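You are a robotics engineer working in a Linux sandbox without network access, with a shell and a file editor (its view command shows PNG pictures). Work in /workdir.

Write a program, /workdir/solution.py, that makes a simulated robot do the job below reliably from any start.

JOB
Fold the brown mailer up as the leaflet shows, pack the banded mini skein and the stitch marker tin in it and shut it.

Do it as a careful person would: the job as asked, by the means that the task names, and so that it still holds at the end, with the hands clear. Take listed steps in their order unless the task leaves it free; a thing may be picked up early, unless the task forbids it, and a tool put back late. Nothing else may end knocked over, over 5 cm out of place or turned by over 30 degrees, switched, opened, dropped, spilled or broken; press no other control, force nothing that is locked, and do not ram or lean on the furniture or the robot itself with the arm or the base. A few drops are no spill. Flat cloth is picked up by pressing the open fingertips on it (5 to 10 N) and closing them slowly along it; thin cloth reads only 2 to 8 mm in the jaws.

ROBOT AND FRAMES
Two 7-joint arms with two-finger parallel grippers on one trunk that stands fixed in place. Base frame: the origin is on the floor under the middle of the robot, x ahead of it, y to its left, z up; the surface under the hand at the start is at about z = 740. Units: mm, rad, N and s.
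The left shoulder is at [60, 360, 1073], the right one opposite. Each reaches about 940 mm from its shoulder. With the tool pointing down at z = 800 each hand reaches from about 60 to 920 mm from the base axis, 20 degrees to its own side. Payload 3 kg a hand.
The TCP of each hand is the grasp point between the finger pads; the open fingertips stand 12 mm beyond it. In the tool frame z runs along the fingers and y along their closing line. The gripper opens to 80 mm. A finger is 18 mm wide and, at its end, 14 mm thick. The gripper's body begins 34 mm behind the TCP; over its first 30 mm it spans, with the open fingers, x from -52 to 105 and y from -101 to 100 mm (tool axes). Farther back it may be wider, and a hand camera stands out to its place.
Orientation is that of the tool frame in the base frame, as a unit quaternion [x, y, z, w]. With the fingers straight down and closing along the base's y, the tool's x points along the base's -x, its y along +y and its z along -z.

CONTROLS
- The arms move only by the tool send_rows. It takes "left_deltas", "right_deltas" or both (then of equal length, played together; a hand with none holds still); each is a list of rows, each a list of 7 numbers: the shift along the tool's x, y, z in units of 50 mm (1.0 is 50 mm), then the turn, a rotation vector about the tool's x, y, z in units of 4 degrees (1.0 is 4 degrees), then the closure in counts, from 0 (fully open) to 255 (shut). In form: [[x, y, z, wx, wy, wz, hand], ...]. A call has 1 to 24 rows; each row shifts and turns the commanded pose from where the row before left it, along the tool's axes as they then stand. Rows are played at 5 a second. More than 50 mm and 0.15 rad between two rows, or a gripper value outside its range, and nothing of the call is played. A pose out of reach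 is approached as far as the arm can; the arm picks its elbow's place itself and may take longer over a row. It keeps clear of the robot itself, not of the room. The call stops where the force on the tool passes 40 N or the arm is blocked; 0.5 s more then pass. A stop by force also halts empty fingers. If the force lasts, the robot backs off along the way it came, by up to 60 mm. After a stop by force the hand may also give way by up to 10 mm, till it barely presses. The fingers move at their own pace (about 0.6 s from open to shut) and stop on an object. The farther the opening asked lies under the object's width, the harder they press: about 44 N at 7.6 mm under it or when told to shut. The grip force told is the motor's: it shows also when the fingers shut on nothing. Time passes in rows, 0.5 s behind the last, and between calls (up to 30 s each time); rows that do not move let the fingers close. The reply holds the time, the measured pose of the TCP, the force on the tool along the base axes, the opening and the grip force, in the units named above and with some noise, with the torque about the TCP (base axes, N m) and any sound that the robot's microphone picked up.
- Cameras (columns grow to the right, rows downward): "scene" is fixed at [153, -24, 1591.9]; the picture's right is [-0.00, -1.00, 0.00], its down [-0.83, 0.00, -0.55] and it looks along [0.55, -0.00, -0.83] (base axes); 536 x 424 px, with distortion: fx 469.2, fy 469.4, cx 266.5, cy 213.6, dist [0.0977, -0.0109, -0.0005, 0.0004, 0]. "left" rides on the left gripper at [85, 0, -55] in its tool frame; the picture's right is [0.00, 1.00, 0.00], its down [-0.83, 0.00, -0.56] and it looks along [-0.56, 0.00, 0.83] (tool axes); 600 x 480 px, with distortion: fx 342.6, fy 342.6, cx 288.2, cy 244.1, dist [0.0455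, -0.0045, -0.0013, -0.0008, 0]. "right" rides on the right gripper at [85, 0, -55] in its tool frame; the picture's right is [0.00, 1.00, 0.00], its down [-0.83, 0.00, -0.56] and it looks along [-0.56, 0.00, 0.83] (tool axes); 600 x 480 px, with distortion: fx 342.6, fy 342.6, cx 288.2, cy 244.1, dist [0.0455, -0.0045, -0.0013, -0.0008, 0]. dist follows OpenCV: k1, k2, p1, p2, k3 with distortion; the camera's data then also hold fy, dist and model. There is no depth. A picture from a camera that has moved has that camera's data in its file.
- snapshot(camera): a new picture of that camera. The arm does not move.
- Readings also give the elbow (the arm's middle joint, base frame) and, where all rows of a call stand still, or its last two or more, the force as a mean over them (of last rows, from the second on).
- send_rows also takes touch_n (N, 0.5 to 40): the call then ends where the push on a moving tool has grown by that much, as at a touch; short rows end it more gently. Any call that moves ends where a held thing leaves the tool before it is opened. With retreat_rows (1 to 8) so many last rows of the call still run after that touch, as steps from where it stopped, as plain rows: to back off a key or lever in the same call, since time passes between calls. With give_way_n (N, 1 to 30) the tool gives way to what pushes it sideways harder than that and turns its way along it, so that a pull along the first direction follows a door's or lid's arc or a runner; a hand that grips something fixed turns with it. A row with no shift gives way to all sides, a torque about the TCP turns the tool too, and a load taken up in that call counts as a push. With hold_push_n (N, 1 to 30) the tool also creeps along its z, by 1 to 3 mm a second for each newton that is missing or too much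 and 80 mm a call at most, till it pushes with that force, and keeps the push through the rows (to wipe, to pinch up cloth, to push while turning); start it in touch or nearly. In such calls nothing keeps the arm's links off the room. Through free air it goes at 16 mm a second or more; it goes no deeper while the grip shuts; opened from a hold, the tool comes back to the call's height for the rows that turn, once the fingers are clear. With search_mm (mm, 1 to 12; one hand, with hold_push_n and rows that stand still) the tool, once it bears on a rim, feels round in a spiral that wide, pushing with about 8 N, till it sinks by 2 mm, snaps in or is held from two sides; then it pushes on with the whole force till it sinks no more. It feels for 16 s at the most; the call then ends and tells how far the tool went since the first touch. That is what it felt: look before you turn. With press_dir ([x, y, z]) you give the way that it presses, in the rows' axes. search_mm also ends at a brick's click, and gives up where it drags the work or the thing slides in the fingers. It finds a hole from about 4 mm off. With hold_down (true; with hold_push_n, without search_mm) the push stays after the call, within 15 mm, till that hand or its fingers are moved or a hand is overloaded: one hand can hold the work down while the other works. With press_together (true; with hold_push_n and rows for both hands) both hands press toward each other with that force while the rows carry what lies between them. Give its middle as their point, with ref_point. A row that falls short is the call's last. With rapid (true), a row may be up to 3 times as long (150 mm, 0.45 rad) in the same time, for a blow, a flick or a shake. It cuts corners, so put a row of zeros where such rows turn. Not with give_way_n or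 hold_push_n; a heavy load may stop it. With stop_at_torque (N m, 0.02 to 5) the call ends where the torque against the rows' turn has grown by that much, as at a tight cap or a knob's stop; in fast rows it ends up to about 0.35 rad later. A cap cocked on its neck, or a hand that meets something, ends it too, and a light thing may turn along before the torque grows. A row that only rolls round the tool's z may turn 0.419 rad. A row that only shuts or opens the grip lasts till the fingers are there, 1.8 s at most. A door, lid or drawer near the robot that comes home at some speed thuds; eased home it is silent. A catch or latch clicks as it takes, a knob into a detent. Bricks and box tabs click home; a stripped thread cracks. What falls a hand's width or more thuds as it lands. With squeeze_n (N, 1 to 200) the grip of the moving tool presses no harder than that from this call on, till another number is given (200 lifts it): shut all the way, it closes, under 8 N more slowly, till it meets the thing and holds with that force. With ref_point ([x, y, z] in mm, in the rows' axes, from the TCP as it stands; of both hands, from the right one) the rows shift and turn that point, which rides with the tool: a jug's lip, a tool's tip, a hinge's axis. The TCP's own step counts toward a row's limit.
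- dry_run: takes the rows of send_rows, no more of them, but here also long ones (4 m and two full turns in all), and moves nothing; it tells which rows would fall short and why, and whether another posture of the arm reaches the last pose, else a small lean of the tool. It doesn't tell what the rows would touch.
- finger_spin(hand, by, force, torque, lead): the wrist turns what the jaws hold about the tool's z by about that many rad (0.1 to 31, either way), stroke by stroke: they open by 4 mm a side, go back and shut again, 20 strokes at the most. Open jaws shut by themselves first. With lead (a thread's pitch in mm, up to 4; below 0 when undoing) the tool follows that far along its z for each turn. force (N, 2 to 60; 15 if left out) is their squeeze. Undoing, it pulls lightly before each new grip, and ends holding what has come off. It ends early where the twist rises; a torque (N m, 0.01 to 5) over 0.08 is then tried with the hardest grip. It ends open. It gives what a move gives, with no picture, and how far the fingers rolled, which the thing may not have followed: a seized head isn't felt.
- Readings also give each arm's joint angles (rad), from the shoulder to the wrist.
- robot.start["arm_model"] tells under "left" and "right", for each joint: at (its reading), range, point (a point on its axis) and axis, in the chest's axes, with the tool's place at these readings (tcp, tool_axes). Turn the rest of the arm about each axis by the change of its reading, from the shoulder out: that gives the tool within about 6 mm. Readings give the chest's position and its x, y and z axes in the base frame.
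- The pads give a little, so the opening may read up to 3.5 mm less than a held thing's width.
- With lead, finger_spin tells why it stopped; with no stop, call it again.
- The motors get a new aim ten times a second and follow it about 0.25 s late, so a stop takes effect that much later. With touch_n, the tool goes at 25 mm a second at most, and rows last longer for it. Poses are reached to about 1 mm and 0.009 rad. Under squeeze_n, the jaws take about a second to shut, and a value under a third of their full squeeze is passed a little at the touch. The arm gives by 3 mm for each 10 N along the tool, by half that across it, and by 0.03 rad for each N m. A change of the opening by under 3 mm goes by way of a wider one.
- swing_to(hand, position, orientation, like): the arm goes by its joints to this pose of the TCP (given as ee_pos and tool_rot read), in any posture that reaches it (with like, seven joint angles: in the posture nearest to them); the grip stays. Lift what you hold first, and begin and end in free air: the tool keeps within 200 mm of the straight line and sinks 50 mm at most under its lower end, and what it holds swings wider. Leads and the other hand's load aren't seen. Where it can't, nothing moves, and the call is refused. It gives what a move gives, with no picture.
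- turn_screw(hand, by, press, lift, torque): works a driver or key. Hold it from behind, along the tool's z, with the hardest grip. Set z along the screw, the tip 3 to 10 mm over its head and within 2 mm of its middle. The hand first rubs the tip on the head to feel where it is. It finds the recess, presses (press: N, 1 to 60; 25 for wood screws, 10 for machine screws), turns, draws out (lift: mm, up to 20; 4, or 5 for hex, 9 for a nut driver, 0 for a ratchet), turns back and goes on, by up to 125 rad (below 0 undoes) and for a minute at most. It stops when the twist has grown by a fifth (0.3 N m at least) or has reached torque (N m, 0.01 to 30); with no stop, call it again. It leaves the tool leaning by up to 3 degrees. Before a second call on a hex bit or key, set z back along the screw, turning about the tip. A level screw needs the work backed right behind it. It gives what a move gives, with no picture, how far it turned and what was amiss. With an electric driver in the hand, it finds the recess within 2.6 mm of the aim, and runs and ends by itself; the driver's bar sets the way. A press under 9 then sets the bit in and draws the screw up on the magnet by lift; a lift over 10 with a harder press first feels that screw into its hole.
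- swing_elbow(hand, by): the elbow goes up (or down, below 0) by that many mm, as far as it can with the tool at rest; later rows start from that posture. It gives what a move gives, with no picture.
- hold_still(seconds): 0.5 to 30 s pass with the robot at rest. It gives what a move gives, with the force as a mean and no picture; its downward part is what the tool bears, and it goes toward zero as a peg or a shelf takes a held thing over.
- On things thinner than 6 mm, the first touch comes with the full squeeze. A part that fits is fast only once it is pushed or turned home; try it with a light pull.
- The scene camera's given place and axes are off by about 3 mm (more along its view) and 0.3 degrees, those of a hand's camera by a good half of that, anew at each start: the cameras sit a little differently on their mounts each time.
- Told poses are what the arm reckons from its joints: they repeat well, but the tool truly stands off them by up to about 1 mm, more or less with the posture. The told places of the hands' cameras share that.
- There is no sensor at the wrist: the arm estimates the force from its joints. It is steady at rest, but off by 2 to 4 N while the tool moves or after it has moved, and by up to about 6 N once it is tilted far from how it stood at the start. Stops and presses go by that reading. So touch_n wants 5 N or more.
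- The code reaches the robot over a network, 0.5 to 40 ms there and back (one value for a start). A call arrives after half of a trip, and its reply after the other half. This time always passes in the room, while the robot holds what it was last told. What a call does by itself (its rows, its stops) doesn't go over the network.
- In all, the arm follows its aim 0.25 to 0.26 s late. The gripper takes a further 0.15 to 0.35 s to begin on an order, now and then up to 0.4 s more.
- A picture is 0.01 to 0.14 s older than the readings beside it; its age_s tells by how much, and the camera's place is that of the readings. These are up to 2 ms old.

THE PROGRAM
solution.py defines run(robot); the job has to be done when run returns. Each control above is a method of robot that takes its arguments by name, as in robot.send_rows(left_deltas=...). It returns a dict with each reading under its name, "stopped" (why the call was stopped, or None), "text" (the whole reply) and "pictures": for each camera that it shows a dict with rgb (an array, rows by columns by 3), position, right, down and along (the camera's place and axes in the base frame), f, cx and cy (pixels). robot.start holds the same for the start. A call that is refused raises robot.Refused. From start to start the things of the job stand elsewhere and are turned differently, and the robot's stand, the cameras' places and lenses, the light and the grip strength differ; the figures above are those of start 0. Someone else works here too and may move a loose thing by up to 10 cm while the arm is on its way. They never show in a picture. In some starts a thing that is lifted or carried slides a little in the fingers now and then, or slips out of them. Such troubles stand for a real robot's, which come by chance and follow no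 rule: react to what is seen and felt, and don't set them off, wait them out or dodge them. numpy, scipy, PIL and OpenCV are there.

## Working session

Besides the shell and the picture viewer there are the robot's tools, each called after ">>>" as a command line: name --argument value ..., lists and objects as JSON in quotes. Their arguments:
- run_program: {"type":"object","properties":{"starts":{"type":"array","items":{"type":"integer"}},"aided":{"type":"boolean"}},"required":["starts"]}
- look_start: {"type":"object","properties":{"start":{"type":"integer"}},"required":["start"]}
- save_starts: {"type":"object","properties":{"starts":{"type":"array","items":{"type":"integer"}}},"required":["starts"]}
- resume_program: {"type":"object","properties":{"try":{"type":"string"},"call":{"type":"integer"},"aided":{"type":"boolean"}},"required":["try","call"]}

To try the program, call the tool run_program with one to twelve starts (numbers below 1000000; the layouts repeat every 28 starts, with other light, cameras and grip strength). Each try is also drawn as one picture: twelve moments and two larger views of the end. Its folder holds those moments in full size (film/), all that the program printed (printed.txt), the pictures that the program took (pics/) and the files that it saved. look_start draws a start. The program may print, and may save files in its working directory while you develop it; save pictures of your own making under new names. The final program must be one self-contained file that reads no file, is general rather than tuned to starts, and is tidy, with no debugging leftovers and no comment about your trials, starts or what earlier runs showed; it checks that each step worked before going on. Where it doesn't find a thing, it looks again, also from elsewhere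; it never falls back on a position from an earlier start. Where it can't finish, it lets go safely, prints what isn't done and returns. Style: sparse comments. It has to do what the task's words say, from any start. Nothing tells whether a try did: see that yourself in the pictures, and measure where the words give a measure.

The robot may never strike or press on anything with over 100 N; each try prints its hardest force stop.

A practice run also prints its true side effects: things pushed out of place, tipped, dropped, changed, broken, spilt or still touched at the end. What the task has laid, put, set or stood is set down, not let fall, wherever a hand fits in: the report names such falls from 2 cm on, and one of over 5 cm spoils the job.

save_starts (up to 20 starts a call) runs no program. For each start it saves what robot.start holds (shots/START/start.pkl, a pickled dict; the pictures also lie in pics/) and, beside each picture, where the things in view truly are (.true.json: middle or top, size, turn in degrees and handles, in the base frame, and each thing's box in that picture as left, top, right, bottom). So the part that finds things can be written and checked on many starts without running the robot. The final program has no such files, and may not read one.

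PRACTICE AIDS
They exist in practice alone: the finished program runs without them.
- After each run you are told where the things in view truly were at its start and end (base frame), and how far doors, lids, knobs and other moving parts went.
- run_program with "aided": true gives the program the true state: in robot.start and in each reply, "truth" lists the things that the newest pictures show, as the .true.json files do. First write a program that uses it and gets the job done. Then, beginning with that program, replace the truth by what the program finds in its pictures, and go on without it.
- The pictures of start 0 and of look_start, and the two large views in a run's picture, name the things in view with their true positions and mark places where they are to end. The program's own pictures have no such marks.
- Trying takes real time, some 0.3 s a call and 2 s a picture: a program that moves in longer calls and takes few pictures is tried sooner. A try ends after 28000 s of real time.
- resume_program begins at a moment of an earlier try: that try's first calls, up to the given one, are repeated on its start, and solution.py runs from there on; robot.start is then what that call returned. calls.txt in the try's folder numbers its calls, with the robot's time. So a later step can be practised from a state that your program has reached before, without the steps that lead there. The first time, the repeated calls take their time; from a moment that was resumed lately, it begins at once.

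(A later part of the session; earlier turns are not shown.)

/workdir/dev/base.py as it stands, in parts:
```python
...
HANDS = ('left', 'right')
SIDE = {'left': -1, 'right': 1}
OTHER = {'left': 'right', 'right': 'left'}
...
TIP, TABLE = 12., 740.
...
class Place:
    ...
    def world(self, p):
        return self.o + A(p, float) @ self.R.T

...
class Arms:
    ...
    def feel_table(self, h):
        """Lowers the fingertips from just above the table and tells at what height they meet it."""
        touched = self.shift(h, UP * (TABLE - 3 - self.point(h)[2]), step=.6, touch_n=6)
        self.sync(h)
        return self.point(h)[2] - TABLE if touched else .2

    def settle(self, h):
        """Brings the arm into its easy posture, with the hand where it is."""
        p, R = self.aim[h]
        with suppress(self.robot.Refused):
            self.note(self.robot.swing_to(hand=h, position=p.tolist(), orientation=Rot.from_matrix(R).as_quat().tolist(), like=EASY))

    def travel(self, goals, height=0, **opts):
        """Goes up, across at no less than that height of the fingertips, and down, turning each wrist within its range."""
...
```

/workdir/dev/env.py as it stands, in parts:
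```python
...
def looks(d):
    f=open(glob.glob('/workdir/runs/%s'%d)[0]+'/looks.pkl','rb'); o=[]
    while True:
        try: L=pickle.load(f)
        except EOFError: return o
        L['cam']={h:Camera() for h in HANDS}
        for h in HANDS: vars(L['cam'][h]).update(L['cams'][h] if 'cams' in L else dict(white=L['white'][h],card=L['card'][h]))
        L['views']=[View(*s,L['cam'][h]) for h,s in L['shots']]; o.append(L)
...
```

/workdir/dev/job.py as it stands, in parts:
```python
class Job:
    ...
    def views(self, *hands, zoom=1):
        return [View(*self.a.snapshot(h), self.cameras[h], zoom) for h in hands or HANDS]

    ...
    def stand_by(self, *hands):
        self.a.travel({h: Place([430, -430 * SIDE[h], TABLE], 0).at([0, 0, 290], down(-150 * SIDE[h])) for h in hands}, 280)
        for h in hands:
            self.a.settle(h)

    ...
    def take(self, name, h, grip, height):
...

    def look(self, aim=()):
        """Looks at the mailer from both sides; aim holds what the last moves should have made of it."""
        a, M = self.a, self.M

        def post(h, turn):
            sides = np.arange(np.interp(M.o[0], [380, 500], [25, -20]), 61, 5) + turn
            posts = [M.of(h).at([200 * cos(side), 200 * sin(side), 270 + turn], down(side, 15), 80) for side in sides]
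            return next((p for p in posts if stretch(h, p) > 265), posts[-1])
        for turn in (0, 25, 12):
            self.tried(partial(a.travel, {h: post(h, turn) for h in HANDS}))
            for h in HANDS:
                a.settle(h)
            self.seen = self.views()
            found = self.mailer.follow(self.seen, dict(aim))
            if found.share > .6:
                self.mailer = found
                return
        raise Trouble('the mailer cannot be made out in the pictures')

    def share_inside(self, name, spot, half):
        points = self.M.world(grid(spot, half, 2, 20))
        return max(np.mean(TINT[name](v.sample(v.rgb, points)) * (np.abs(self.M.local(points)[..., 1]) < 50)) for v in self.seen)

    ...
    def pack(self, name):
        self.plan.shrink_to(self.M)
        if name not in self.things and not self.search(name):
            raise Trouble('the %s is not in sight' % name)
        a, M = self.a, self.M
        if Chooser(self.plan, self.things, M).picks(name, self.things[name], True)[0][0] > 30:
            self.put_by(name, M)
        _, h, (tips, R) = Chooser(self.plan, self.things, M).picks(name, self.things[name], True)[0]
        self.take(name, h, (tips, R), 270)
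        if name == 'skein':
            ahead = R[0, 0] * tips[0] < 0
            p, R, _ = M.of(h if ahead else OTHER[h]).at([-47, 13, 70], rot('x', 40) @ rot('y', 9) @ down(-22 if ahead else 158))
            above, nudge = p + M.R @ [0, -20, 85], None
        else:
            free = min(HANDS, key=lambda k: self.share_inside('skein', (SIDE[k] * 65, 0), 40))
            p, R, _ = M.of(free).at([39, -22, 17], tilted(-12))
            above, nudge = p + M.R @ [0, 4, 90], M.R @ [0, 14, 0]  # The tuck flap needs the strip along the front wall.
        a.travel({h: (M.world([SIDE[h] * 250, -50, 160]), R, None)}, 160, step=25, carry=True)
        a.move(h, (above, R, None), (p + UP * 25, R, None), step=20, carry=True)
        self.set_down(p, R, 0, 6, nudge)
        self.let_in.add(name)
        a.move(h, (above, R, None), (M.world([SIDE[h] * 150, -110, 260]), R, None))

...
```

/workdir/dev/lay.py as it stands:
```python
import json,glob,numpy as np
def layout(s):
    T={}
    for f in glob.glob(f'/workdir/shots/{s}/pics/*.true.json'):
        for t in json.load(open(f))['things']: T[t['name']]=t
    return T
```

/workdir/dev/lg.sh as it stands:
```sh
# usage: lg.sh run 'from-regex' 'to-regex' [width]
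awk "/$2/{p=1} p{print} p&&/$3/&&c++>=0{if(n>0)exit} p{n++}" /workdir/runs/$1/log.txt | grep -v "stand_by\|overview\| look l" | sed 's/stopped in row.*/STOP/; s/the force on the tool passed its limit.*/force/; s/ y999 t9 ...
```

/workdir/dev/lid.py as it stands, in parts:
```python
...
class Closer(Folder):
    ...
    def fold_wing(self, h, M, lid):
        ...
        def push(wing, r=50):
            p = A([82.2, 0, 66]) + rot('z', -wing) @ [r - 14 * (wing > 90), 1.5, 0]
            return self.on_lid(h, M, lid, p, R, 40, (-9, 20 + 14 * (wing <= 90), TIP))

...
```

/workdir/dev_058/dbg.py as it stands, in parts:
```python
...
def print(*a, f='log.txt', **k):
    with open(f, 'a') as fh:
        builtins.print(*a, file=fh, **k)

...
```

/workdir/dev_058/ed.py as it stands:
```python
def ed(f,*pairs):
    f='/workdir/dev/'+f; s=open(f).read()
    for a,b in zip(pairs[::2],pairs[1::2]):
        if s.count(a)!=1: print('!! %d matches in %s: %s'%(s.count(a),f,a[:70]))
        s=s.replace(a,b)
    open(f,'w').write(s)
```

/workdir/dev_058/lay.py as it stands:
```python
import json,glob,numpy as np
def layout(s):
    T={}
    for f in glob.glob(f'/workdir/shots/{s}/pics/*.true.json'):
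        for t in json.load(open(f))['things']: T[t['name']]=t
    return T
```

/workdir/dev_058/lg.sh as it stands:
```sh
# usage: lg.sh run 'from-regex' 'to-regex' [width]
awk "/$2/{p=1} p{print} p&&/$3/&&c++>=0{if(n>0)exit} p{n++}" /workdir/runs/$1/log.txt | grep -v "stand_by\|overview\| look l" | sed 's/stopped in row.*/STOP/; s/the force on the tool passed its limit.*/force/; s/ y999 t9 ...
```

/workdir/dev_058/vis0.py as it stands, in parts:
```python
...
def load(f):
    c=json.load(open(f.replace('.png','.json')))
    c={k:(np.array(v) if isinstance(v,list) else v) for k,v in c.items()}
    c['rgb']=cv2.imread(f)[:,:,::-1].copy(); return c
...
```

>>> run_program --starts '[9,10,14,3]' --aided true

```text
start 9: the program ran to its end; ended at 832 s after 404 calls; force stops 3, the hardest at 40 N; side effects: none; picture: runs/059_start9/film.png
truly, at the start (base frame, mm): brown mailer middle [480.0, 45.0, 741.0], turned 37.0 degrees; banded mini skein middle [624.0, 271.0, 752.0], turned 9.0 degrees; brown mailer inside top [477.0, 48.0, 743.0], turned 37.0 degrees; brown mailer right lid wing middle [459.0, 247.0, 741.0], turned to 0.0 degrees (shut 90.0, open 0.0); brown mailer right back ear middle [518.0, 182.0, 741.0], turned to 0.0 degrees (shut 90.0, open 0.0); brown mailer right inner wall middle [639.0, 166.0, 741.0], turned to 0.0 degrees (shut 90.0, open 0.0); brown mailer right wall top middle [610.0, 144.0, 741.0], turned to 0.0 degrees (shut 90.0, open 0.0); brown mailer right outer wall middle [581.0, 122.0, 741.0], turned to -0.0 degrees (shut 90.0, open 0.0); brown mailer lid middle [375.0, 183.0, 741.0], turned to -0.0 degrees (shut 90.0, open 0.0); pink toddler t-shirt middle [480.0, 522.0, 762.0], its own corners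 (two of the hem, then the upper outer ends) [[536.0, 568.0, 756.0], [533.0, 536.0, 741.0], [477.0, 551.0, 741.0], [534.0, 419.0, 741.0]], the middle of its top edge [446.0, 506.0, 744.0], 23% lying open; brown mailer back wall middle [427.0, 114.0, 741.0], turned to -0.0 degrees (shut 90.0, open 0.0); brown mailer tuck flap middle [325.0, 248.0, 741.0], turned to -0.0 degrees (shut 90.0, open 0.0); folded toddler t-shirt middle [705.0, 511.0, 770.0], turned -89.0 degrees; brown mailer right front ear middle [623.0, 45.0, 741.0], turned to -0.0 degrees (shut 90.0, open 0.0); folded toddler t-shirt middle [711.0, 516.0, 750.0], turned -91.0 degrees; brown mailer left front ear middle [442.0, -93.0, 741.0], turned to -0.0 degrees (shut 90.0, open 0.0)
truly, at the end (base frame, mm): brown mailer middle [488.0, -103.0, 741.0], turned -99.0 degrees; brown mailer right wall top middle [474.0, -192.0, 808.0], turned to 92.7 degrees (shut 90.0, open 0.0); brown mailer left wall top middle [501.0, -14.0, 809.0], turned to 90.0 degrees (shut 90.0, open 0.0); brown mailer right lid wing middle [479.0, -183.0, 783.0], turned to 93.2 degrees (shut 90.0, open 0.0); brown mailer right outer wall middle [474.0, -195.0, 775.0], turned to 89.6 degrees (shut 90.0, open 0.0); brown mailer left front ear middle [471.0, -9.0, 774.0], turned to 89.5 degrees (shut 90.0, open 0.0); brown mailer left lid wing middle [503.0, -22.0, 783.0], turned to 89.1 degrees (shut 90.0, open 0.0); brown mailer right inner wall middle [475.0, -188.0, 775.0], turned to 86.7 degrees (shut 90.0, open 0.0); brown mailer left outer wall middle [502.0, -10.0, 775.0], turned to 89.6 degrees (shut 90.0, open 0.0); brown mailer left inner wall middle [501.0, -18.0, 776.0], turned to 89.4 degrees (shut 90.0, open 0.0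); brown mailer lid middle [490.0, -103.0, 808.0], turned to 91.9 degrees (shut 90.0, open 0.0); brown mailer tuck flap middle [438.0, -95.0, 777.0], turned to 87.5 degrees (shut 90.0, open 0.0); brown mailer front wall middle [434.0, -95.0, 775.0], turned to 89.3 degrees (shut 90.0, open 0.0); brown mailer back wall middle [542.0, -111.0, 775.0], turned to 89.1 degrees (shut 90.0, open 0.0)
truly, parts that move: brown mailer right lid wing turns from 90 (shut) to 0 (open) degrees: 0 at the start, -0.8 to 159.1 on the way, 93.2 at the end; brown mailer right back ear turns from 90 (shut) to 0 (open) degrees: 0 at the start, -0.3 to 138.9 on the way, 89.5 at the end; brown mailer right inner wall turns from 90 (shut) to 0 (open) degrees: 0 at the start, 0 to 130.3 on the way, 86.7 at the end; brown mailer right wall top turns from 90 (shut) to 0 (open) degrees: 0 at the start, -4.1 to 93.4 on the way, 92.7 at the end; brown mailer right outer wall turns from 90 (shut) to 0 (open) degrees: -0 at the start, -0 to 90.5 on the way, 89.6 at the end; brown mailer lid turns from 90 (shut) to 0 (open) degrees: -0 at the start, -15.9 to 92.2 on the way, 91.9 at the end; brown mailer back wall turns from 90 (shut) to 0 (open) degrees: -0 at the start, -0.3 to 134.4 on the way, 89.1 at the end; brown mailer tuck flap turns from 90 (shut) to 0 (open) degrees: -0 at the start, -10.5 to 108.6 on the way, 87.5 at the end
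Hitch: stopped in row 15 (right hand): the force on the tool passed its limit at 40 N (the readings are from after the stop); the commanded pose is no
The mailer is folded, packed and shut.

start 10: the program ran to its end; ended at 712 s after 345 calls; force stops 0; side effects: banded mini skein was let fall 2 cm into its place; picture: runs/059_start10/film.png
truly, at the start (base frame, mm): brown mailer middle [411.0, 291.0, 741.0], turned -53.0 degrees; banded mini skein middle [412.0, 589.0, 752.0], turned -20.0 degrees; brown mailer inside top [414.0, 294.0, 743.0], turned -53.0 degrees; stitch marker tin middle [389.0, 12.0, 749.0], turned 51.0 degrees; brown mailer left back ear middle [411.0, 434.0, 741.0], turned to 0.0 degrees (shut 90.0, open 0.0); brown mailer left inner wall middle [290.0, 451.0, 741.0], turned to 0.0 degrees (shut 90.0, open 0.0); brown mailer left lid wing middle [485.0, 481.0, 741.0], turned to 0.0 degrees (shut 90.0, open 0.0); brown mailer left wall top middle [312.0, 422.0, 741.0], turned to 0.0 degrees (shut 90.0, open 0.0); brown mailer left outer wall middle [334.0, 393.0, 741.0], turned to -0.0 degrees (shut 90.0, open 0.0); brown mailer back wall middle [481.0, 344.0, 741.0], turned to -0.0 degrees (shut 90.0, open 0.0); brown mailer lid middle [549.0, 396.0, 741.0], turned to -0.0 degrees (shut 90.0, open 0.0); brown mailer left front ear middle [273.0, 330.0, 741.0], turned to -0.0 degrees (shut 90.0, open 0.0); brown mailer right inner wall middle [531.0, 132.0, 741.0], turned to 0.0 degrees (shut 90.0, open 0.0); mailer leaflet middle [792.0, 218.0, 873.0], turned -91.0 degrees; brown mailer right wall top middle [509.0, 160.0, 741.0], turned to 0.0 degrees (shut 90.0, open 0.0); brown mailer tuck flap middle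 [615.0, 445.0, 741.0], turned to -0.0 degrees (shut 90.0, open 0.0)
truly, at the end (base frame, mm): brown mailer left wall top middle [476.0, 261.0, 809.0], turned to 88.6 degrees (shut 90.0, open 0.0); brown mailer right wall top middle [512.0, 84.0, 809.0], turned to 89.7 degrees (shut 90.0, open 0.0); brown mailer left front ear middle [445.0, 255.0, 774.0], turned to 89.5 degrees (shut 90.0, open 0.0); brown mailer left lid wing middle [483.0, 254.0, 782.0], turned to 91.0 degrees (shut 90.0, open 0.0); brown mailer left outer wall middle [475.0, 264.0, 775.0], turned to 89.6 degrees (shut 90.0, open 0.0); brown mailer right front ear middle [481.0, 78.0, 774.0], turned to 89.5 degrees (shut 90.0, open 0.0); brown mailer left inner wall middle [476.0, 257.0, 776.0], turned to 90.7 degrees (shut 90.0, open 0.0); brown mailer right lid wing middle [515.0, 93.0, 782.0], turned to 89.1 degrees (shut 90.0, open 0.0); brown mailer right outer wall middle [512.0, 81.0, 775.0], turned to 89.6 degrees (shut 90.0, open 0.0); brown mailer right inner wall middle [511.0, 88.0, 776.0], turned to 89.7 degrees (shut 90.0, open 0.0); brown mailer lid middle [498.0, 174.0, 807.0], turned to 94.5 degrees (shut 90.0, open 0.0); brown mailer tuck flap middle [445.0, 163.0, 775.0], turned to 84.7 degrees (shut 90.0, open 0.0); brown mailer front wall middle [440.0, 162.0, 775.0], turned to 88.3 degrees (shut 90.0, open 0.0); brown mailer back wall middle [548.0, 184.0, 775.0], turned to 87.4 degrees (shut 90.0, open 0.0)
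truly, parts that move: brown mailer left back ear turns from 90 (shut) to 0 (open) degrees: 0 at the start, -2.3 to 142.5 on the way, 89.5 at the end; brown mailer left inner wall turns from 90 (shut) to 0 (open) degrees: 0 at the start, 0 to 126 on the way, 90.7 at the end; brown mailer left lid wing turns from 90 (shut) to 0 (open) degrees: 0 at the start, -0.3 to 158.8 on the way, 91 at the end; brown mailer left wall top turns from 90 (shut) to 0 (open) degrees: 0 at the start, -4.3 to 90.2 on the way, 88.6 at the end; brown mailer left outer wall turns from 90 (shut) to 0 (open) degrees: -0 at the start, -0 to 90.6 on the way, 89.6 at the end; brown mailer back wall turns from 90 (shut) to 0 (open) degrees: -0 at the start, -0.1 to 136.2 on the way, 87.4 at the end; brown mailer lid turns from 90 (shut) to 0 (open) degrees: -0 at the start, -19.8 to 94.7 on the way, 94.5 at the end; brown mailer left front ear turns from 90 (shut) to 0 (open) degrees: -0 at the start, -35.7 to 159.1 on the way, 89.5 at the end
Hitch: out of reach: row 9 (row 9: joint 5, 6 at its end (1 is at the shoulder); short by 5.0 mm and 0.052 rad)
The mailer is folded, packed and shut.

start 14: the program ran to its end; ended at 882 s after 426 calls; force stops 4, the hardest at 52 N; side effects: none; picture: runs/059_start14/film.png
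truly, at the start (base frame, mm): brown mailer middle [610.0, -8.0, 741.0], turned -137.0 degrees; banded mini skein middle [751.0, 282.0, 752.0], turned -16.0 degrees; brown mailer inside top [613.0, -11.0, 743.0], turned -137.0 degrees; stitch marker tin middle [561.0, -301.0, 749.0], turned -149.0 degrees; brown mailer right back ear middle [585.0, -149.0, 741.0], turned to 0.0 degrees (shut 90.0, open 0.0); brown mailer right inner wall middle [464.0, -145.0, 741.0], turned to 0.0 degrees (shut 90.0, open 0.0); brown mailer right wall top middle [490.0, -120.0, 741.0], turned to -0.0 degrees (shut 90.0, open 0.0); brown mailer right outer wall middle [517.0, -95.0, 741.0], turned to -0.0 degrees (shut 90.0, open 0.0); brown mailer right lid wing middle [650.0, -208.0, 741.0], turned to 0.0 degrees (shut 90.0, open 0.0); brown mailer left front ear middle [635.0, 132.0, 741.0], turned to -0.0 degrees (shut 90.0, open 0.0); brown mailer front wall middle [551.0, 55.0, 741.0], turned to 0.0 degrees (shut 90.0, open 0.0); brown mailer right front ear middle [468.0, -23.0, 741.0], turned to -0.0 degrees (shut 90.0, open 0.0); brown mailer back wall middle [670.0, -73.0, 741.0], turned to -0.0 degrees (shut 90.0, open 0.0); brown mailer left outer wall middle [703.0, 78.0, 741.0], turned to -0.0 degrees (shut 90.0, open 0.0); brown mailer left wall top middle [730.0, 103.0, 741.0], turned to 0.0 degrees (shut 90.0, open 0.0); brown mailer lid middle [728.0, -135.0, 741.0], turned to -0.0 degrees (shut 90.0, open 0.0)
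truly, at the end (base frame, mm): brown mailer middle [483.0, -106.0, 742.0], turned -105.0 degrees; banded mini skein middle [503.0, -86.0, 755.0]; brown mailer inside top [487.0, -107.0, 743.0], turned -105.0 degrees; stitch marker tin middle [455.0, -139.0, 752.0], turned -109.0 degrees; brown mailer right lid wing middle [483.0, -191.0, 856.0], turned to 90.0 degrees (shut 90.0, open 0.0); brown mailer left lid wing middle [530.0, -22.0, 857.0], turned to 64.0 degrees (shut 90.0, open 0.0); brown mailer tuck flap middle [492.0, -109.0, 923.0], turned to 58.4 degrees (shut 90.0, open 0.0); brown mailer right wall top middle [460.0, -193.0, 808.0], turned to 93.7 degrees (shut 90.0, open 0.0); brown mailer left wall top middle [506.0, -19.0, 808.0], turned to 94.9 degrees (shut 90.0, open 0.0); brown mailer lid middle [527.0, -118.0, 860.0], turned to 9.2 degrees (shut 90.0, open 0.0); brown mailer right outer wall middle [459.0, -197.0, 775.0], turned to 89.6 degrees (shut 90.0, open 0.0); brown mailer left front ear middle [477.0, -11.0, 774.0], turned to 89.5 degrees (shut 90.0, open 0.0); brown mailer right inner wall middle [461.0, -190.0, 775.0], turned to 85.7 degrees (shut 90.0, open 0.0); brown mailer left outer wall middle [507.0, -16.0, 775.0], turned to 89.6 degrees (shut 90.0, open 0.0); brown mailer left inner wall middle [505.0, -23.0, 775.0], turned to 84.5 degrees (shut 90.0, open 0.0); brown mailer right back ear middle [489.0, -201.0, 774.0], turned to 89.5 degrees (shut 90.0, open 0.0)
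truly, parts that move: brown mailer right back ear turns from 90 (shut) to 0 (open) degrees: 0 at the start, -2.5 to 140.7 on the way, 89.5 at the end; brown mailer right inner wall turns from 90 (shut) to 0 (open) degrees: 0 at the start, 0 to 125.7 on the way, 85.7 at the end; brown mailer right wall top turns from 90 (shut) to 0 (open) degrees: -0 at the start, -4 to 95.1 on the way, 93.7 at the end; brown mailer right outer wall turns from 90 (shut) to 0 (open) degrees: -0 at the start, -0 to 90.5 on the way, 89.6 at the end; brown mailer right lid wing turns from 90 (shut) to 0 (open) degrees: 0 at the start, -1.7 to 160.3 on the way, 90 at the end; brown mailer left front ear turns from 90 (shut) to 0 (open) degrees: -0 at the start, -27.8 to 157.4 on the way, 89.5 at the end; brown mailer front wall turns from 90 (shut) to 0 (open) degrees: 0 at the start, 0 to 148.2 on the way, 89.9 at the end; brown mailer right front ear turns from 90 (shut) to 0 (open) degrees: -0 at the start, -27.8 to 159.2 on the way, 89.5 at the end
Hitch: the skein was moved
Hitch: the tin was moved
Hitch: the tin was moved
Hitch: stopped in row 17 (right hand): the force on the tool passed its limit at 52 N (the readings are from after the stop); the commanded pose is no
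Hitch: stopped in row 14 (right hand): the force on the tool passed its limit at 46 N (the readings are from after the stop); the commanded pose is no
Hitch: stopped in row 15 (right hand): the force on the tool passed its limit at 47 N (the readings are from after the stop); the commanded pose is no
Hitch: stopped in row 15 (right hand): the force on the tool passed its limit at 45 N (the readings are from after the stop); the commanded pose is no
Not done: lowering the lid and all that follows it (it failed four times).

start 3: the program ran to its end; ended at 698 s after 336 calls; force stops 0; side effects: none; picture: runs/059_start3/film.png
truly, at the start (base frame, mm): brown mailer middle [547.0, -39.0, 741.0], turned -96.0 degrees; banded mini skein middle [528.0, 254.0, 752.0], turned 178.0 degrees; brown mailer inside top [551.0, -39.0, 743.0], turned -96.0 degrees; stitch marker tin middle [652.0, -283.0, 749.0], turned 158.0 degrees; brown mailer right wall top middle [530.0, -202.0, 741.0], turned to 0.0 degrees (shut 90.0, open 0.0); brown mailer right outer wall middle [534.0, -165.0, 741.0], turned to -0.0 degrees (shut 90.0, open 0.0); brown mailer right inner wall middle [526.0, -238.0, 741.0], turned to 0.0 degrees (shut 90.0, open 0.0); brown mailer right front ear middle [449.0, -143.0, 741.0], turned to -0.0 degrees (shut 90.0, open 0.0); brown mailer right back ear middle [621.0, -161.0, 741.0], turned to 0.0 degrees (shut 90.0, open 0.0); brown mailer front wall middle [460.0, -30.0, 741.0], turned to 0.0 degrees (shut 90.0, open 0.0); brown mailer back wall middle [634.0, -48.0, 741.0], turned to -0.0 degrees (shut 90.0, open 0.0); brown mailer right lid wing middle [708.0, -163.0, 741.0], turned to 0.0 degrees (shut 90.0, open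 0.0); brown mailer left wall top middle [564.0, 124.0, 741.0], turned to 0.0 degrees (shut 90.0, open 0.0); brown mailer left inner wall middle [567.0, 160.0, 741.0], turned to 0.0 degrees (shut 90.0, open 0.0); brown mailer left outer wall middle [560.0, 88.0, 741.0], turned to -0.0 degrees (shut 90.0, open 0.0); brown mailer left front ear middle [473.0, 83.0, 741.0], turned to -0.0 degrees (shut 90.0, open 0.0)
truly, at the end (base frame, mm): brown mailer right wall top middle [472.0, -240.0, 809.0], turned to 80.1 degrees (shut 90.0, open 0.0); brown mailer left wall top middle [508.0, -63.0, 809.0], turned to 87.8 degrees (shut 90.0, open 0.0); brown mailer right lid wing middle [479.0, -234.0, 782.0], turned to 89.1 degrees (shut 90.0, open 0.0); brown mailer right outer wall middle [471.0, -243.0, 775.0], turned to 89.6 degrees (shut 90.0, open 0.0); brown mailer left front ear middle [478.0, -57.0, 774.0], turned to 89.5 degrees (shut 90.0, open 0.0); brown mailer right inner wall middle [473.0, -236.0, 777.0], turned to 99.2 degrees (shut 90.0, open 0.0); brown mailer left outer wall middle [509.0, -60.0, 775.0], turned to 89.6 degrees (shut 90.0, open 0.0); brown mailer left lid wing middle [512.0, -74.0, 782.0], turned to 93.3 degrees (shut 90.0, open 0.0); brown mailer left inner wall middle [507.0, -67.0, 776.0], turned to 91.6 degrees (shut 90.0, open 0.0); brown mailer lid middle [495.0, -153.0, 807.0], turned to 94.8 degrees (shut 90.0, open 0.0); brown mailer tuck flap middle [442.0, -142.0, 776.0], turned to 84.4 degrees (shut 90.0, open 0.0); brown mailer front wall middle [437.0, -141.0, 775.0], turned to 89.6 degrees (shut 90.0, open 0.0); brown mailer back wall middle [545.0, -163.0, 775.0], turned to 86.8 degrees (shut 90.0, open 0.0)
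truly, parts that move: brown mailer right wall top turns from 90 (shut) to 0 (open) degrees: 0 at the start, -4 to 81.7 on the way, 80.1 at the end; brown mailer right outer wall turns from 90 (shut) to 0 (open) degrees: -0 at the start, -0 to 90.5 on the way, 89.6 at the end; brown mailer right inner wall turns from 90 (shut) to 0 (open) degrees: 0 at the start, 0 to 131.6 on the way, 99.2 at the end; brown mailer right front ear turns from 90 (shut) to 0 (open) degrees: -0 at the start, -28.9 to 156.7 on the way, 89.5 at the end; brown mailer right back ear turns from 90 (shut) to 0 (open) degrees: 0 at the start, -1.9 to 140.4 on the way, 89.5 at the end; brown mailer front wall turns from 90 (shut) to 0 (open) degrees: 0 at the start, -0.1 to 148.7 on the way, 89.6 at the end; brown mailer back wall turns from 90 (shut) to 0 (open) degrees: -0 at the start, -0.1 to 135.9 on the way, 86.8 at the end; brown mailer right lid wing turns from 90 (shut) to 0 (open) degrees: 0 at the start, -2 to 158.2 on the way, 89.1 at the end
The mailer is folded, packed and shut.
```

```bash
cd /workdir/dev; for s in 9 10 14 3; do echo == $s; grep -h "^CAL\|^LOOK" ../runs/059_start$s/log.txt | sed 's/LOOK \[[^]]*\]//; s/array//g' | tr '\n' ';' | cut -c1-700; echo; done; grep -B7 -A3 "^Hitch" ../runs/059_start9/log.txt | cut -c1-150;  grep -B3 -A1 "^Hitch" ../runs/059_start10/log.txt | cut -c1-150; grep -h "limit" ../runs/059_start9/log.txt | cut -c1-150
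```

```text
== 9
 -1.0 0.3 -0.2 ;CAL [([ 2.1,  0.7,  2.7, -0.6,  3. , -1.2]), ([-1.9, -0.9,  1.1,  1.4,  0.3, -4.7])] ['-0.1', '-0.2', '-0.3']; -0.3 -1.1 -0.2 ; 0.2 -1.0 -0.3 ; 0.2 -1.2 -0.0 ; 0.0 -1.2 -0.1 ; 0.0 -1.0 -0.0 ; -0.2 -0.9 -0.3 ; 0.6 -0.8 -0.0 ; 0.4 -1.0 -0.1 ; 0.5 -0.7 0.1 ; 0.3 -0.5 0.1 ; 0.1 -1.0 0.2 ; 0.4 -0.6 -0.2 ; 0.2 -0.8 -0.0 ; -0.2 -0.6 0.2 ;

== 10
 0.4 1.0 0.4 ;CAL [([ 0.5, -1. ,  2.6,  3. ,  0.7,  1.8]), ([-0.9,  1.3, -1.8, -0.3,  1.1, -4. ])] ['0.9', '1.0', '0.3']; 1.0 1.1 0.4 ; 1.5 0.9 0.4 front 96(90) tuck 10(16) right front ear -31(-18); 1.6 1.0 0.1 front 96(90); 1.5 1.1 -0.0 front 96(90); 1.6 -0.1 0.3 front 96(90); 1.9 1.8 0.3 front 96(90); 1.8 1.6 0.3 front 96(88); 2.2 1.2 0.2 front 96(88); 1.4 1.1 0.3 front 96(88); 2.1 1.1 0.0 front 96(88); 1.7 1.1 -0.2 front 96(88); 1.5 1.6 -0.4 front 96(88);

== 14
 -3.9 0.9 0.0 ;CAL [([-1.7,  1. , -3.1,  0.1, -7.2,  3.5]), ([-1.9,  1.5, -0.8,  1.1, -2.7,  6.6])] ['-1.8', '1.0', '0.5']; -1.2 1.2 0.6 ; -0.9 1.0 0.8 ; -0.8 1.0 0.7 ; -1.1 0.7 0.6 ; -1.0 0.7 0.9 ; -1.4 1.9 0.7 ; -1.1 1.3 0.4 ; -1.3 1.4 0.4 ; -1.3 0.5 0.4 ; -1.2 0.3 0.4 ; -1.2 0.2 0.4 ; -1.1 0.4 0.4 ; -1.3 0.9 0.6 right wing 89(95); -0.9 0.1 0.4 left top 90(95) left inner 90(84) right wing 89(76); -1.5 0.5 0.5 left top 90(95) left inner 90(84) right top 90(95) right inner 90(85) right wing 89(83); -1.4 1.1 0.4 left top 90(95) left inner 90(84); -2.0 0.7 0.7 left top 90(95) left inner 90(84);

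== 3
 -0.5 -3.0 -0.2 ;CAL [([-1.2, -0.4, -4. , -2.5, -2.7,  0.5]), ([ 0.3,  1.7, -2.2, -0.3,  0.1,  2.3])] ['0.2', '-0.7', '-0.2']; 0.6 -0.7 -0.1 ; 0.3 -0.4 -0.5 ; 0.5 -1.0 0.2 ; 0.4 -0.4 0.3 ; 0.8 -1.2 -0.3 ; 0.7 -0.7 -0.5 right top 90(81) right inner 90(99); 1.6 -0.5 -0.1 right top 90(80) right inner 90(99); 1.3 -0.3 -0.0 right top 90(80) right inner 90(99); 1.3 -0.7 -0.1 right top 90(80) right inner 90(99); 1.1 0.1 -0.4 right top 90(80) right inner 90(99); 0.9 -0.5 0.6 right top 90(80) right inner 90(99); 0.7 0.0 0.4 right top 90(80) right inner 90(99);

287 574s take r(152 195 39.0)w62.2  
288 577s take r(169 195 9.2)w62.2 |M 502 -97 741 y-97 t0|S 522 -75 755 y999 t99 
289 580s take r(169 195 9.4)w46.2  
290 580s take r(169 194 23.9)w46.2 |T 677 -288 764 y-57 t0 
291 586s pack r(253 -16 160.3)w46.2 |T 453 -347 900 y155 t10 
292 587s pack r(267 -53 148.2)w46.2 |T 415 -355 888 y130 t12 
293 591s pack r(50 -18 58.3)w46.2 rt=93 ri=86 |M 501 -99 741 y-97 t0|T 474 -145 798 y130 t15 stopped in row 15 (right hand): the force on the tool pas
Hitch: stopped in row 15 (right hand): the force on the tool passed its limit at 40 N (the readings are from after the stop); the commanded pose is no
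294 596s set_down r(164 184 149.1)w46.2 tuck=14 |M 499 -100 741 y-96 t0|S 514 -77 755 y999 t99|T 668 -282 889 y-66 t1 
295 598s set_down r(169 195 32.9)w46.2 |T 678 -288 773 y-57 t0 
296 601s set_down r(169 194 9.1)w46.2 |T 677 -289 749 y-57 t0 
253 494s set_down l(49 15 94.7)w41.3  
254 498s pack l(-146 -100 251.1)w41.3  
255 501s tried l(-169 -79 261.8)w79.9 r(322 -97 276.6)w79.9  left hand out of reach, approached as far as the arm can: row 9 (row 9: joint 5, 6 at its
Hitch: out of reach: row 9 (row 9: joint 5, 6 at its end (1 is at the shoulder); short by 5.0 mm and 0.052 rad)
256 503s let_go r(322 -97 276.6)w79.9  
42 71s feel_table r(-156 -77 0.6)w8.1  stopped in row 8 (right hand): the force on the tool passed its limit at 40 N (the readings are from after the 
58 106s feel_table l(-162 73 0.3)w7.4  stopped in row 9 (left hand): the force on the tool passed its limit at 40 N (the readings are from after the s
293 591s pack r(50 -18 58.3)w46.2 rt=93 ri=86 |M 501 -99 741 y-97 t0|T 474 -145 798 y130 t15 stopped in row 15 (right hand): the force on the tool pas
Hitch: stopped in row 15 (right hand): the force on the tool passed its limit at 40 N (the readings are from after the stop); the commanded pose is no
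```

```bash
cd /workdir/dev; sh lg.sh 059_start14 'STEP 10 ' 'NONE' 130 | head -42
```

```text
STEP 10 lowering the lid after call 339
340 take_tuck r(212 42 199.6)w43.9 
341 take_tuck r(57 37 190.6)w43.9 
342 take_tuck r(58 38 192.8)F(-1 0 6)w2.6 
343 fold_wing l(-133 108 122.0)w39.6 
344 fold_wing l(-84 43 127.2)F(-13 -1 2)w39.6 lw=94 |M 514 -115 742 y-98 t0|S 529 -91 755|T 496 -152 752 y-97 t0 
345 fold_wing l(-81 45 127.2)F(-24 2 3)w40.0 lw=96 |M 512 -120 742 y-98 t0|S 527 -96 755|T 494 -157 752 y-97 t0 
346 fold_wing l(-84 60 125.4)F(-31 0 4)w17.7 lid=-4 tuck=62 lw=101 |M 505 -124 743 y-100 t1|S 520 -100 756|T 487 -160 754 y-99 t1 
348 fold_wing l(-84 51 126.2)F(-20 5 -0)w41.0 lid=-8 tuck=64 lw=98 |M 502 -124 744 y-100 t1|S 518 -100 756|T 482 -158 755 y-101 t1
349 fold_wing l(-101 54 127.3)w40.1 lid=-3 lw=78 |M 494 -110 748 y-100 t6|S 511 -87 760|T 476 -145 761 y-101 t6 
350 fold_wing l(-195 50 128.0)w40.2 lw=58 
351 lower r(57 -15 159.5)F(-1 0 8)w2.6 lid=24 tuck=79 lt=95 |M 492 -108 742 y-100 t0|S 508 -85 755|T 473 -143 752 y-100 t0 STOP
Hitch: STOP
352 let_go l(-194 53 127.7)w64.2 
353 let_go r(57 -21 161.1)w26.5 lid=22 tuck=66 rw=98 |M 496 -108 742 y-98 t0|S 511 -84 755|T 475 -144 752 y-99 t0 
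354 let_go l(-259 55 285.8)w64.2 tuck=68 
355 let_go r(128 -30 290.5)w26.6 lid=9 tuck=58 rw=76 
357 tried l(-186 -52 270.2)w80.0 r(191 -48 269.8)w79.5 li=84 
LOOK [(0, 42), (1537, 94), (1601, 97)] -0.9 0.1 0.4 left top 90(95) left inner 90(84) right wing 89(76)
362 take_tuck r(212 41 199.2)w43.5 
363 take_tuck r(59 15 185.8)w43.5 
364 take_tuck r(58 16 187.3)w2.6 tuck=56 
365 fold_wing l(-132 98 131.1)w40.0 
366 fold_wing l(-84 29 123.7)F(-13 -2 4)w40.0 lw=93 |M 498 -111 742 y-99 t0|S 512 -88 755|T 477 -148 752 y-100 t0 
367 fold_wing l(-82 29 123.6)F(-26 2 4)w40.6 lw=95 |M 498 -116 741 y-99 t0|S 512 -93 755|T 476 -153 752 y-100 t0 
368 fold_wing l(-82 41 124.8)F(-34 2 4)w17.5 B=88 lw=111 |M 497 -119 742 y-100 t1|S 512 -96 755|T 475 -155 753 y-101 t1 
370 fold_wing l(-84 28 123.7)F(-22 8 2)w40.8 tuck=58 
371 fold_wing l(-100 22 123.8)w39.5 lid=7 lw=78 |M 496 -108 742 y-101 t1|S 511 -84 755|T 473 -143 753 y-102 t1 
372 fold_wing l(-193 17 123.9)w39.6 lw=66 
373 lower r(58 -24 165.8)F(-1 1 9)w2.6 lid=22 tuck=72 rt=95 ri=85 |M 492 -108 744 y-100 t3|S 506 -84 758|T 469 -143 754 y-102 t3 S
Hitch: STOP
374 let_go l(-195 24 123.6)w63.6 
375 let_go r(59 -25 165.8)w26.6 lid=18 tuck=65 rw=81 |M 492 -108 742 y-100 t0|S 508 -85 755|T 469 -143 752 y-102 t0 
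376 let_go l(-262 19 287.1)w63.6 lid=16 tuck=68 rw=83 
377 let_go r(128 -34 289.8)w26.6 lid=9 tuck=58 
378 tried l(-190 -68 269.8)w79.6 r(191 -52 270.3)w79.7 
LOOK [(0, 86), (155, 97), (104, 97)] -1.5 0.5 0.5 left top 90(95) left inner 90(84) right top 90(95) right inner 90(85) right wing
383 take_tuck r(212 41 199.5)w43.7 
384 take_tuck r(59 14 185.1)w43.7 
385 take_tuck r(58 14 186.1)w2.6 tuck=56 
386 fold_wing l(-132 96 131.5)w39.6 
387 fold_wing l(-83 28 123.7)F(-9 -2 3)w39.6 lw=95 |M 495 -111 742 y-101 t0|S 510 -89 755|T 471 -147 752 y-103 t0 
```

```bash
cd /workdir/dev; sh lg.sh 059_start14 'STEP 9 ' 'STEP 10 ' 110; cat > /tmp/t.py <<'E'
exec(open('/workdir/dev/env.py').read())
for d in ('059_start14','059_start9','059_start3','059_start10','058_start0','058_start7','058_start9'):
    f=open('/workdir/runs/%s/looks.pkl'%d,'rb'); o=[]
    while True:
        try: o.append(pickle.load(f))
        except EOFError: break
    o=[L for L in o if L['kind']=='look']
    for a,b in zip(o,o[1:]):
        if ('right wing' in b['expected'] or 'left wing' in b['expected']) and a['expected']!=b['expected']:
            print(d,' '.join('%s %.1f(%.1f)'%(k,b['before'][k],a['true'][k]) for k in ('x','back','lid','tuck')))
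E
python3 /tmp/t.py
```

```text
STEP 9 creasing the flaps of the lid after call 312
313 crease r(117 57 126.2)w60.0 
314 crease r(117 62 126.2)w2.6 rw=-2 |M 520 -111 742 y-99 t0|S 535 -88 755|T 499 -147 752 y-99 t0 
315 take_tuck l(-214 37 199.6)w44.0 
316 take_tuck l(-56 57 202.8)w44.0 
317 take_tuck l(-57 62 202.9)w2.6 tuck=11 rw=0 |M 517 -113 742 y-97 t0|S 532 -89 755|T 498 -149 752 y-97 t0 
318 crease l(-58 37 170.0)F(-1 -1 8)w2.6 tuck=101 
320 crease l(-57 43 191.9)w2.6 tuck=56 
321 crease r(116 61 126.5)w39.6 
322 crease r(176 60 127.3)w39.6 
323 fold_wing r(130 113 123.1)w39.6 
324 fold_wing r(73 48 126.8)w39.6 rw=111 
325 fold_wing r(57 43 127.5)w39.7 rw=128 
326 fold_wing r(49 57 126.8)w16.6 lid=-0 rw=160 |M 515 -113 742 y-97 t0|S 529 -89 755 
328 fold_wing r(55 47 127.1)w39.9 rw=131 
329 fold_wing r(95 46 126.9)w39.9 rw=95 |T 496 -149 752 y-97 t0 
330 fold_wing r(190 47 127.5)w39.9 
331 drop_tuck l(-58 43 191.7)w29.6 
332 drop_tuck l(-167 42 190.6)w29.6 
333 drop_tuck l(-235 5 188.6)w43.6 
334 drop_tuck l(-242 5 170.5)w43.6 
335 tried l(-189 -62 270.3)w79.6 r(187 -60 269.6)w79.9 
LOOK [(0, 99), (-250, 83), (-126, 100)] -1.3 0.9 0.6 right wing 89(95)
STEP 10 lowering the lid after call 339
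059_start14 x 521.9(523.0) back 87.2(86.2) lid -0.6(0.7) tuck 11.0(13.4)
059_start14 x 513.7(515.0) back 87.2(86.3) lid -1.4(-0.1) tuck 56.0(56.6)
059_start9 x 499.1(499.0) back 87.2(86.3) lid -4.0(-2.6) tuck 12.2(14.0)
059_start9 x 491.4(491.0) back 87.1(86.3) lid -5.8(-4.7) tuck 58.1(57.6)
059_start3 x 503.3(502.0) back 84.6(83.6) lid -6.0(-4.6) tuck 13.1(15.3)
059_start3 x 497.1(496.0) back 84.7(83.6) lid -6.1(-4.9) tuck 56.1(55.9)
059_start10 x 505.4(504.0) back 87.8(86.3) lid -8.6(-6.3) tuck 14.2(15.2)
059_start10 x 502.1(500.0) back 87.6(86.2) lid -9.2(-7.4) tuck 57.5(56.4)
058_start0 x 496.2(498.0) back 85.7(86.6) lid -6.7(-7.4) tuck 14.9(15.6)
058_start0 x 490.7(492.0) back 85.7(86.5) lid -6.4(-7.9) tuck 56.3(56.5)
058_start7 x 505.9(506.0) back 93.5(90.0) lid -21.4(-15.1) tuck 21.2(15.5)
058_start7 x 506.3(507.0) back 92.7(90.0) lid -20.9(-16.8) tuck 58.8(55.1)
058_start9 x 504.1(505.0) back 86.2(86.3) lid -8.1(-8.7) tuck 10.3(16.1)
058_start9 x 498.8(500.0) back 87.1(86.3) lid -8.9(-8.0) tuck 54.8(55.8)
```

```bash
cd /workdir/dev; grep -A22 "^38 " ../runs/059_start9/log.txt | grep -v stand_by | cut -c1-110; for s in 10 3 9 14; do sh lg.sh 059_start$s 'STEP 7 ' 'STEP 9 ' 130 | grep -B1 -A5 "set_down.* 9[0-9]\.[0-9])w1\|set_down.* 4[0-9]\.[0-9])w46" | grep "|" | cut -c1-110| head -12; echo; done; sh lg.sh 059_start3 'STEP 5 ' 'STEP 6 ' 110 | tail -21 | head -16
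```

```text
248 pack l(50 14 94.8)w14.2 |S 519 157 814 
250 set_down l(49 15 70.0)w14.2 |S 519 158 789 
252 set_down l(49 15 70.1)w41.3 |S 525 147 755 
271 pack r(-38 -20 42.1)w46.6 |T 478 206 782 y-46 t12 
273 set_down r(-37 -20 16.9)w46.6 |T 478 205 757 y-46 t12 
274 set_down r(-37 -6 18.3)w46.6 |T 492 207 758 y-46 t12 
276 set_down r(-37 -6 17.9)w54.0 |T 491 208 752 y-47 t0 

241 pack l(49 16 95.1)w14.0 |S 515 -166 818 
242 set_down l(48 15 94.4)w14.0 |S 514 -166 816 
243 set_down l(48 15 69.4)w14.0 |S 515 -166 792 
244 set_down l(48 16 69.4)w20.6 |S 515 -167 790 
245 set_down l(48 16 69.4)w40.8 |S 528 -177 761 
262 pack r(-39 -21 41.0)w46.0 |T 486 -108 779 y109 t17 
264 set_down r(-39 -21 20.0)w46.2 |T 486 -108 758 y109 t16 touch
265 set_down r(-38 -7 20.9)w46.2 |T 500 -110 759 y109 t16 
267 set_down r(-36 -7 20.7)w53.8 |T 500 -108 752 y108 t0 

271 pack l(-46 14 96.1)w16.3 |S 515 -89 825 
273 set_down l(-46 13 70.8)w16.3 |S 515 -89 799 
275 set_down l(-46 13 70.6)w41.4 |S 522 -88 755 
329 pack r(39 -22 42.8)w46.6 |T 473 -136 783 y-63 t12 
331 set_down r(39 -22 17.4)w46.6 |S 514 -75 755|T 472 -136 758 y-63 t12 
332 set_down r(38 -8 18.5)w46.6 |T 487 -136 759 y-63 t12 
334 set_down r(39 -7 18.2)w54.0 |T 486 -139 752 y-62 t0 

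255 pack l(-48 11 95.4)w16.1 |S 529 -92 818 
257 set_down l(-48 11 70.8)w16.1 |S 530 -92 793 
259 set_down l(-47 11 70.7)w41.2 |S 539 -89 755 
300 pack l(39 -24 41.9)w46.4 |T 493 -148 782 y-96 t13 
302 set_down l(39 -24 16.8)w46.4 |T 493 -148 757 y-96 t13 
303 set_down l(38 -10 17.4)w46.4 |T 507 -149 758 y-96 t13 
305 set_down l(38 -10 17.2)w54.1 |T 507 -150 752 y-95 t0 

173 roll_side r(73 -7 64.1)w50.2 rt=32 ri=62 
174 roll_side l(-44 -54 38.0)w29.6 
175 roll_side l(-173 -28 124.8)w79.8 rfe=92 
176 roll_side l(-116 112 117.5)w79.8 rt=30 ri=64 
177 roll_side l(-118 27 117.9)w79.8 B=87 lw=2 
178 roll_side r(81 -8 31.9)w42.4 B=84 rfe=90 ro=89 rt=19 ri=127 |M 505 -145 755 y-99 t8 STOP
179 roll_side r(81 -9 31.9)w42.2 
180 roll_side r(88 -9 30.4)w25.6 lo=-2 rt=29 ri=131 STOP
181 roll_side r(88 -8 30.3)w26.4 
182 roll_side r(95 -8 29.7)w10.4 li=12 ro=90 rt=56 ri=123 lw=-1 
183 roll_side r(95 -8 29.7)w10.4 
184 roll_side r(95 -8 29.4)w11.6 rt=59 ri=120 
185 roll_side r(95 -7 24.2)F(3 -5 31)w12.4 rt=82 ri=99 heard: click, click
186 roll_side r(94 -8 24.6)w12.2 
187 roll_side r(94 -8 24.7)w30.2 
188 roll_side r(96 -8 109.1)w30.2 
```

```bash
cd /workdir/dev; grep "cage\|feel_table\| slide" ../runs/059_start9/log.txt | head -24 | cut -c1-100; for s in 9 10 14 3; do grep -h "click" ../runs/059_start$s/log.txt | cut -c1-110; done
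```

```text
36 64s slide l(96 239 39.8)w0.0 r(-158 -78 39.6)w0.0  
39 66s cage l(99 239 7.3)w0.0 r(-156 -77 7.0)w0.0  
40 66s cage l(99 239 3.7)w0.0 r(-156 -77 3.8)w0.0  
41 69s feel_table l(99 239 0.4)w0.0  touch
42 71s feel_table r(-156 -77 0.6)w8.1  stopped in row 8 (right hand): the force on the tool passed i
43 72s cage l(99 239 1.4)w0.0 r(-156 -77 1.4)w0.0  
44 73s cage l(92 235 1.2)w0.0 r(-150 -71 0.9)w0.0  
45 78s cage l(96 230 0.9)w0.0 r(-151 -72 1.8)w0.0 |M 489 -14 742 y27 t0 
46 83s cage l(98 230 2.1)w0.0 r(-149 -71 1.1)w0.0 |M 465 -17 742 y-6 t0 
47 86s cage l(101 229 1.3)w0.0 r(-149 -69 2.1)w0.0 |M 454 -14 742 y-22 t0 
48 88s cage l(107 234 60.5)w0.0 r(-155 -76 60.6)w0.0  
53 101s slide l(-157 75 40.4)w0.0 r(162 -78 40.0)w0.0  
56 103s cage l(-163 72 8.8)w0.0 r(160 -73 8.5)w0.0  
57 104s cage l(-163 73 4.5)w0.0 r(160 -73 4.8)w0.0  
58 106s feel_table l(-162 73 0.3)w7.4  stopped in row 9 (left hand): the force on the tool passed it
59 109s feel_table r(160 -73 0.2)w0.0  touch
60 110s cage l(-163 73 1.1)w0.0 r(160 -73 1.7)w0.0  
61 111s cage l(-156 66 1.2)w0.0 r(154 -66 1.2)w0.0  
62 116s cage l(-154 67 1.2)w0.0 r(154 -68 1.2)w0.0 |M 438 -1 741 y-56 t0 
63 121s cage l(-154 67 0.7)w0.0 r(154 -68 1.6)w0.0 |M 432 21 741 y-89 t0 
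64 125s cage l(-154 65 1.5)w0.0 r(154 -69 0.6)w0.0 |M 412 -30 742 y-95 t0 
65 126s cage l(-160 71 60.5)w0.0 r(161 -75 60.4)w0.0  
79 150s feel_table l(-27 -140 -3.8)w0.0  
80 153s feel_table r(-24 301 0.4)w0.0  touch
215 446s roll_side r(90 -6 23.6)F(4 -4 31)w10.7 rt=90 ri=91  heard: click, click
250 507s roll_side l(-90 -8 30.1)w9.6 lt=81 li=100  heard: click, click
191 382s roll_side l(-89 -7 24.5)F(-2 -6 30)w10.6 lt=90 li=90  heard: click, click
228 447s roll_side r(91 -7 23.4)F(4 -7 32)w9.8 rt=91 ri=90  heard: click, click
186 387s roll_side r(90 -7 23.6)F(4 -7 30)w10.9 rt=90 ri=90  heard: click, click
223 452s roll_side l(-91 -6 22.8)F(-6 -6 29)w10.4 lt=89 li=91 |M 522 -112 742 y-98 t0 heard: click, click
185 374s roll_side r(95 -7 24.2)F(3 -5 31)w12.4 rt=82 ri=99  heard: click, click
221 441s roll_side l(-90 -7 23.6)F(-2 -7 28)w10.0 lt=89 li=91  heard: click, click
```

```bash
cd /workdir/dev; python3 - <<'E'
from ed import ed
ed('base.py','step=.6, touch_n=6','step=.3, touch_n=6')
ed('lid.py',"p, R, 40, (-9, 20 + 14 * (wing <= 90), TIP))","p, R, 50, (-9, 25 + 14 * (wing <= 90), TIP))")
ed('job.py','''    def look(self, aim=()):
        """Looks at the mailer from both sides;''','''    def look(self, aim=(), hands=HANDS):
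        """Looks at the mailer from the side;''',
'''{h: post(h, turn) for h in HANDS}))
            for h in HANDS:
                a.settle(h)
            self.seen = self.views()
''','''{h: post(h, turn) for h in hands}))
            for h in hands:
                a.settle(h)
            self.seen = self.views(*hands)
''','''        self.take(name, h, (tips, R), 270)
        if name''','''        free = min(HANDS, key=lambda k: self.share_inside('skein', (SIDE[k] * 65, 0), 40))
        self.take(name, h, (tips, R), 270)
        a.travel({h: (M.world([SIDE[h] * 280, -50, 170]), a.aim[h][1], None)}, 160, step=25, carry=True)
        self.look(hands=[OTHER[h]])
        self.stand_by(OTHER[h])
        M = self.M
        if name''','''            free = min(HANDS, key=lambda k: self.share_inside('skein', (SIDE[k] * 65, 0), 40))
            p, R''','''            p, R''')
E
sed -n '/def pack(self/,/@property/p' job.py
```

```text
    def pack(self, name):
        self.plan.shrink_to(self.M)
        if name not in self.things and not self.search(name):
            raise Trouble('the %s is not in sight' % name)
        a, M = self.a, self.M
        if Chooser(self.plan, self.things, M).picks(name, self.things[name], True)[0][0] > 30:
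            self.put_by(name, M)
        _, h, (tips, R) = Chooser(self.plan, self.things, M).picks(name, self.things[name], True)[0]
        free = min(HANDS, key=lambda k: self.share_inside('skein', (SIDE[k] * 65, 0), 40))
        self.take(name, h, (tips, R), 270)
        a.travel({h: (M.world([SIDE[h] * 280, -50, 170]), a.aim[h][1], None)}, 160, step=25, carry=True)
        self.look(hands=[OTHER[h]])
        self.stand_by(OTHER[h])
        M = self.M
        if name == 'skein':
            ahead = R[0, 0] * tips[0] < 0
            p, R, _ = M.of(h if ahead else OTHER[h]).at([-47, 13, 70], rot('x', 40) @ rot('y', 9) @ down(-22 if ahead else 158))
            above, nudge = p + M.R @ [0, -20, 85], None
        else:
            p, R, _ = M.of(free).at([39, -22, 17], tilted(-12))
            above, nudge = p + M.R @ [0, 4, 90], M.R @ [0, 14, 0]  # The tuck flap needs the strip along the front wall.
        a.travel({h: (M.world([SIDE[h] * 250, -50, 160]), R, None)}, 160, step=25, carry=True)
        a.move(h, (above, R, None), (p + UP * 25, R, None), step=20, carry=True)
        self.set_down(p, R, 0, 6, nudge)
        self.let_in.add(name)
        a.move(h, (above, R, None), (M.world([SIDE[h] * 150, -110, 260]), R, None))

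    @property
```

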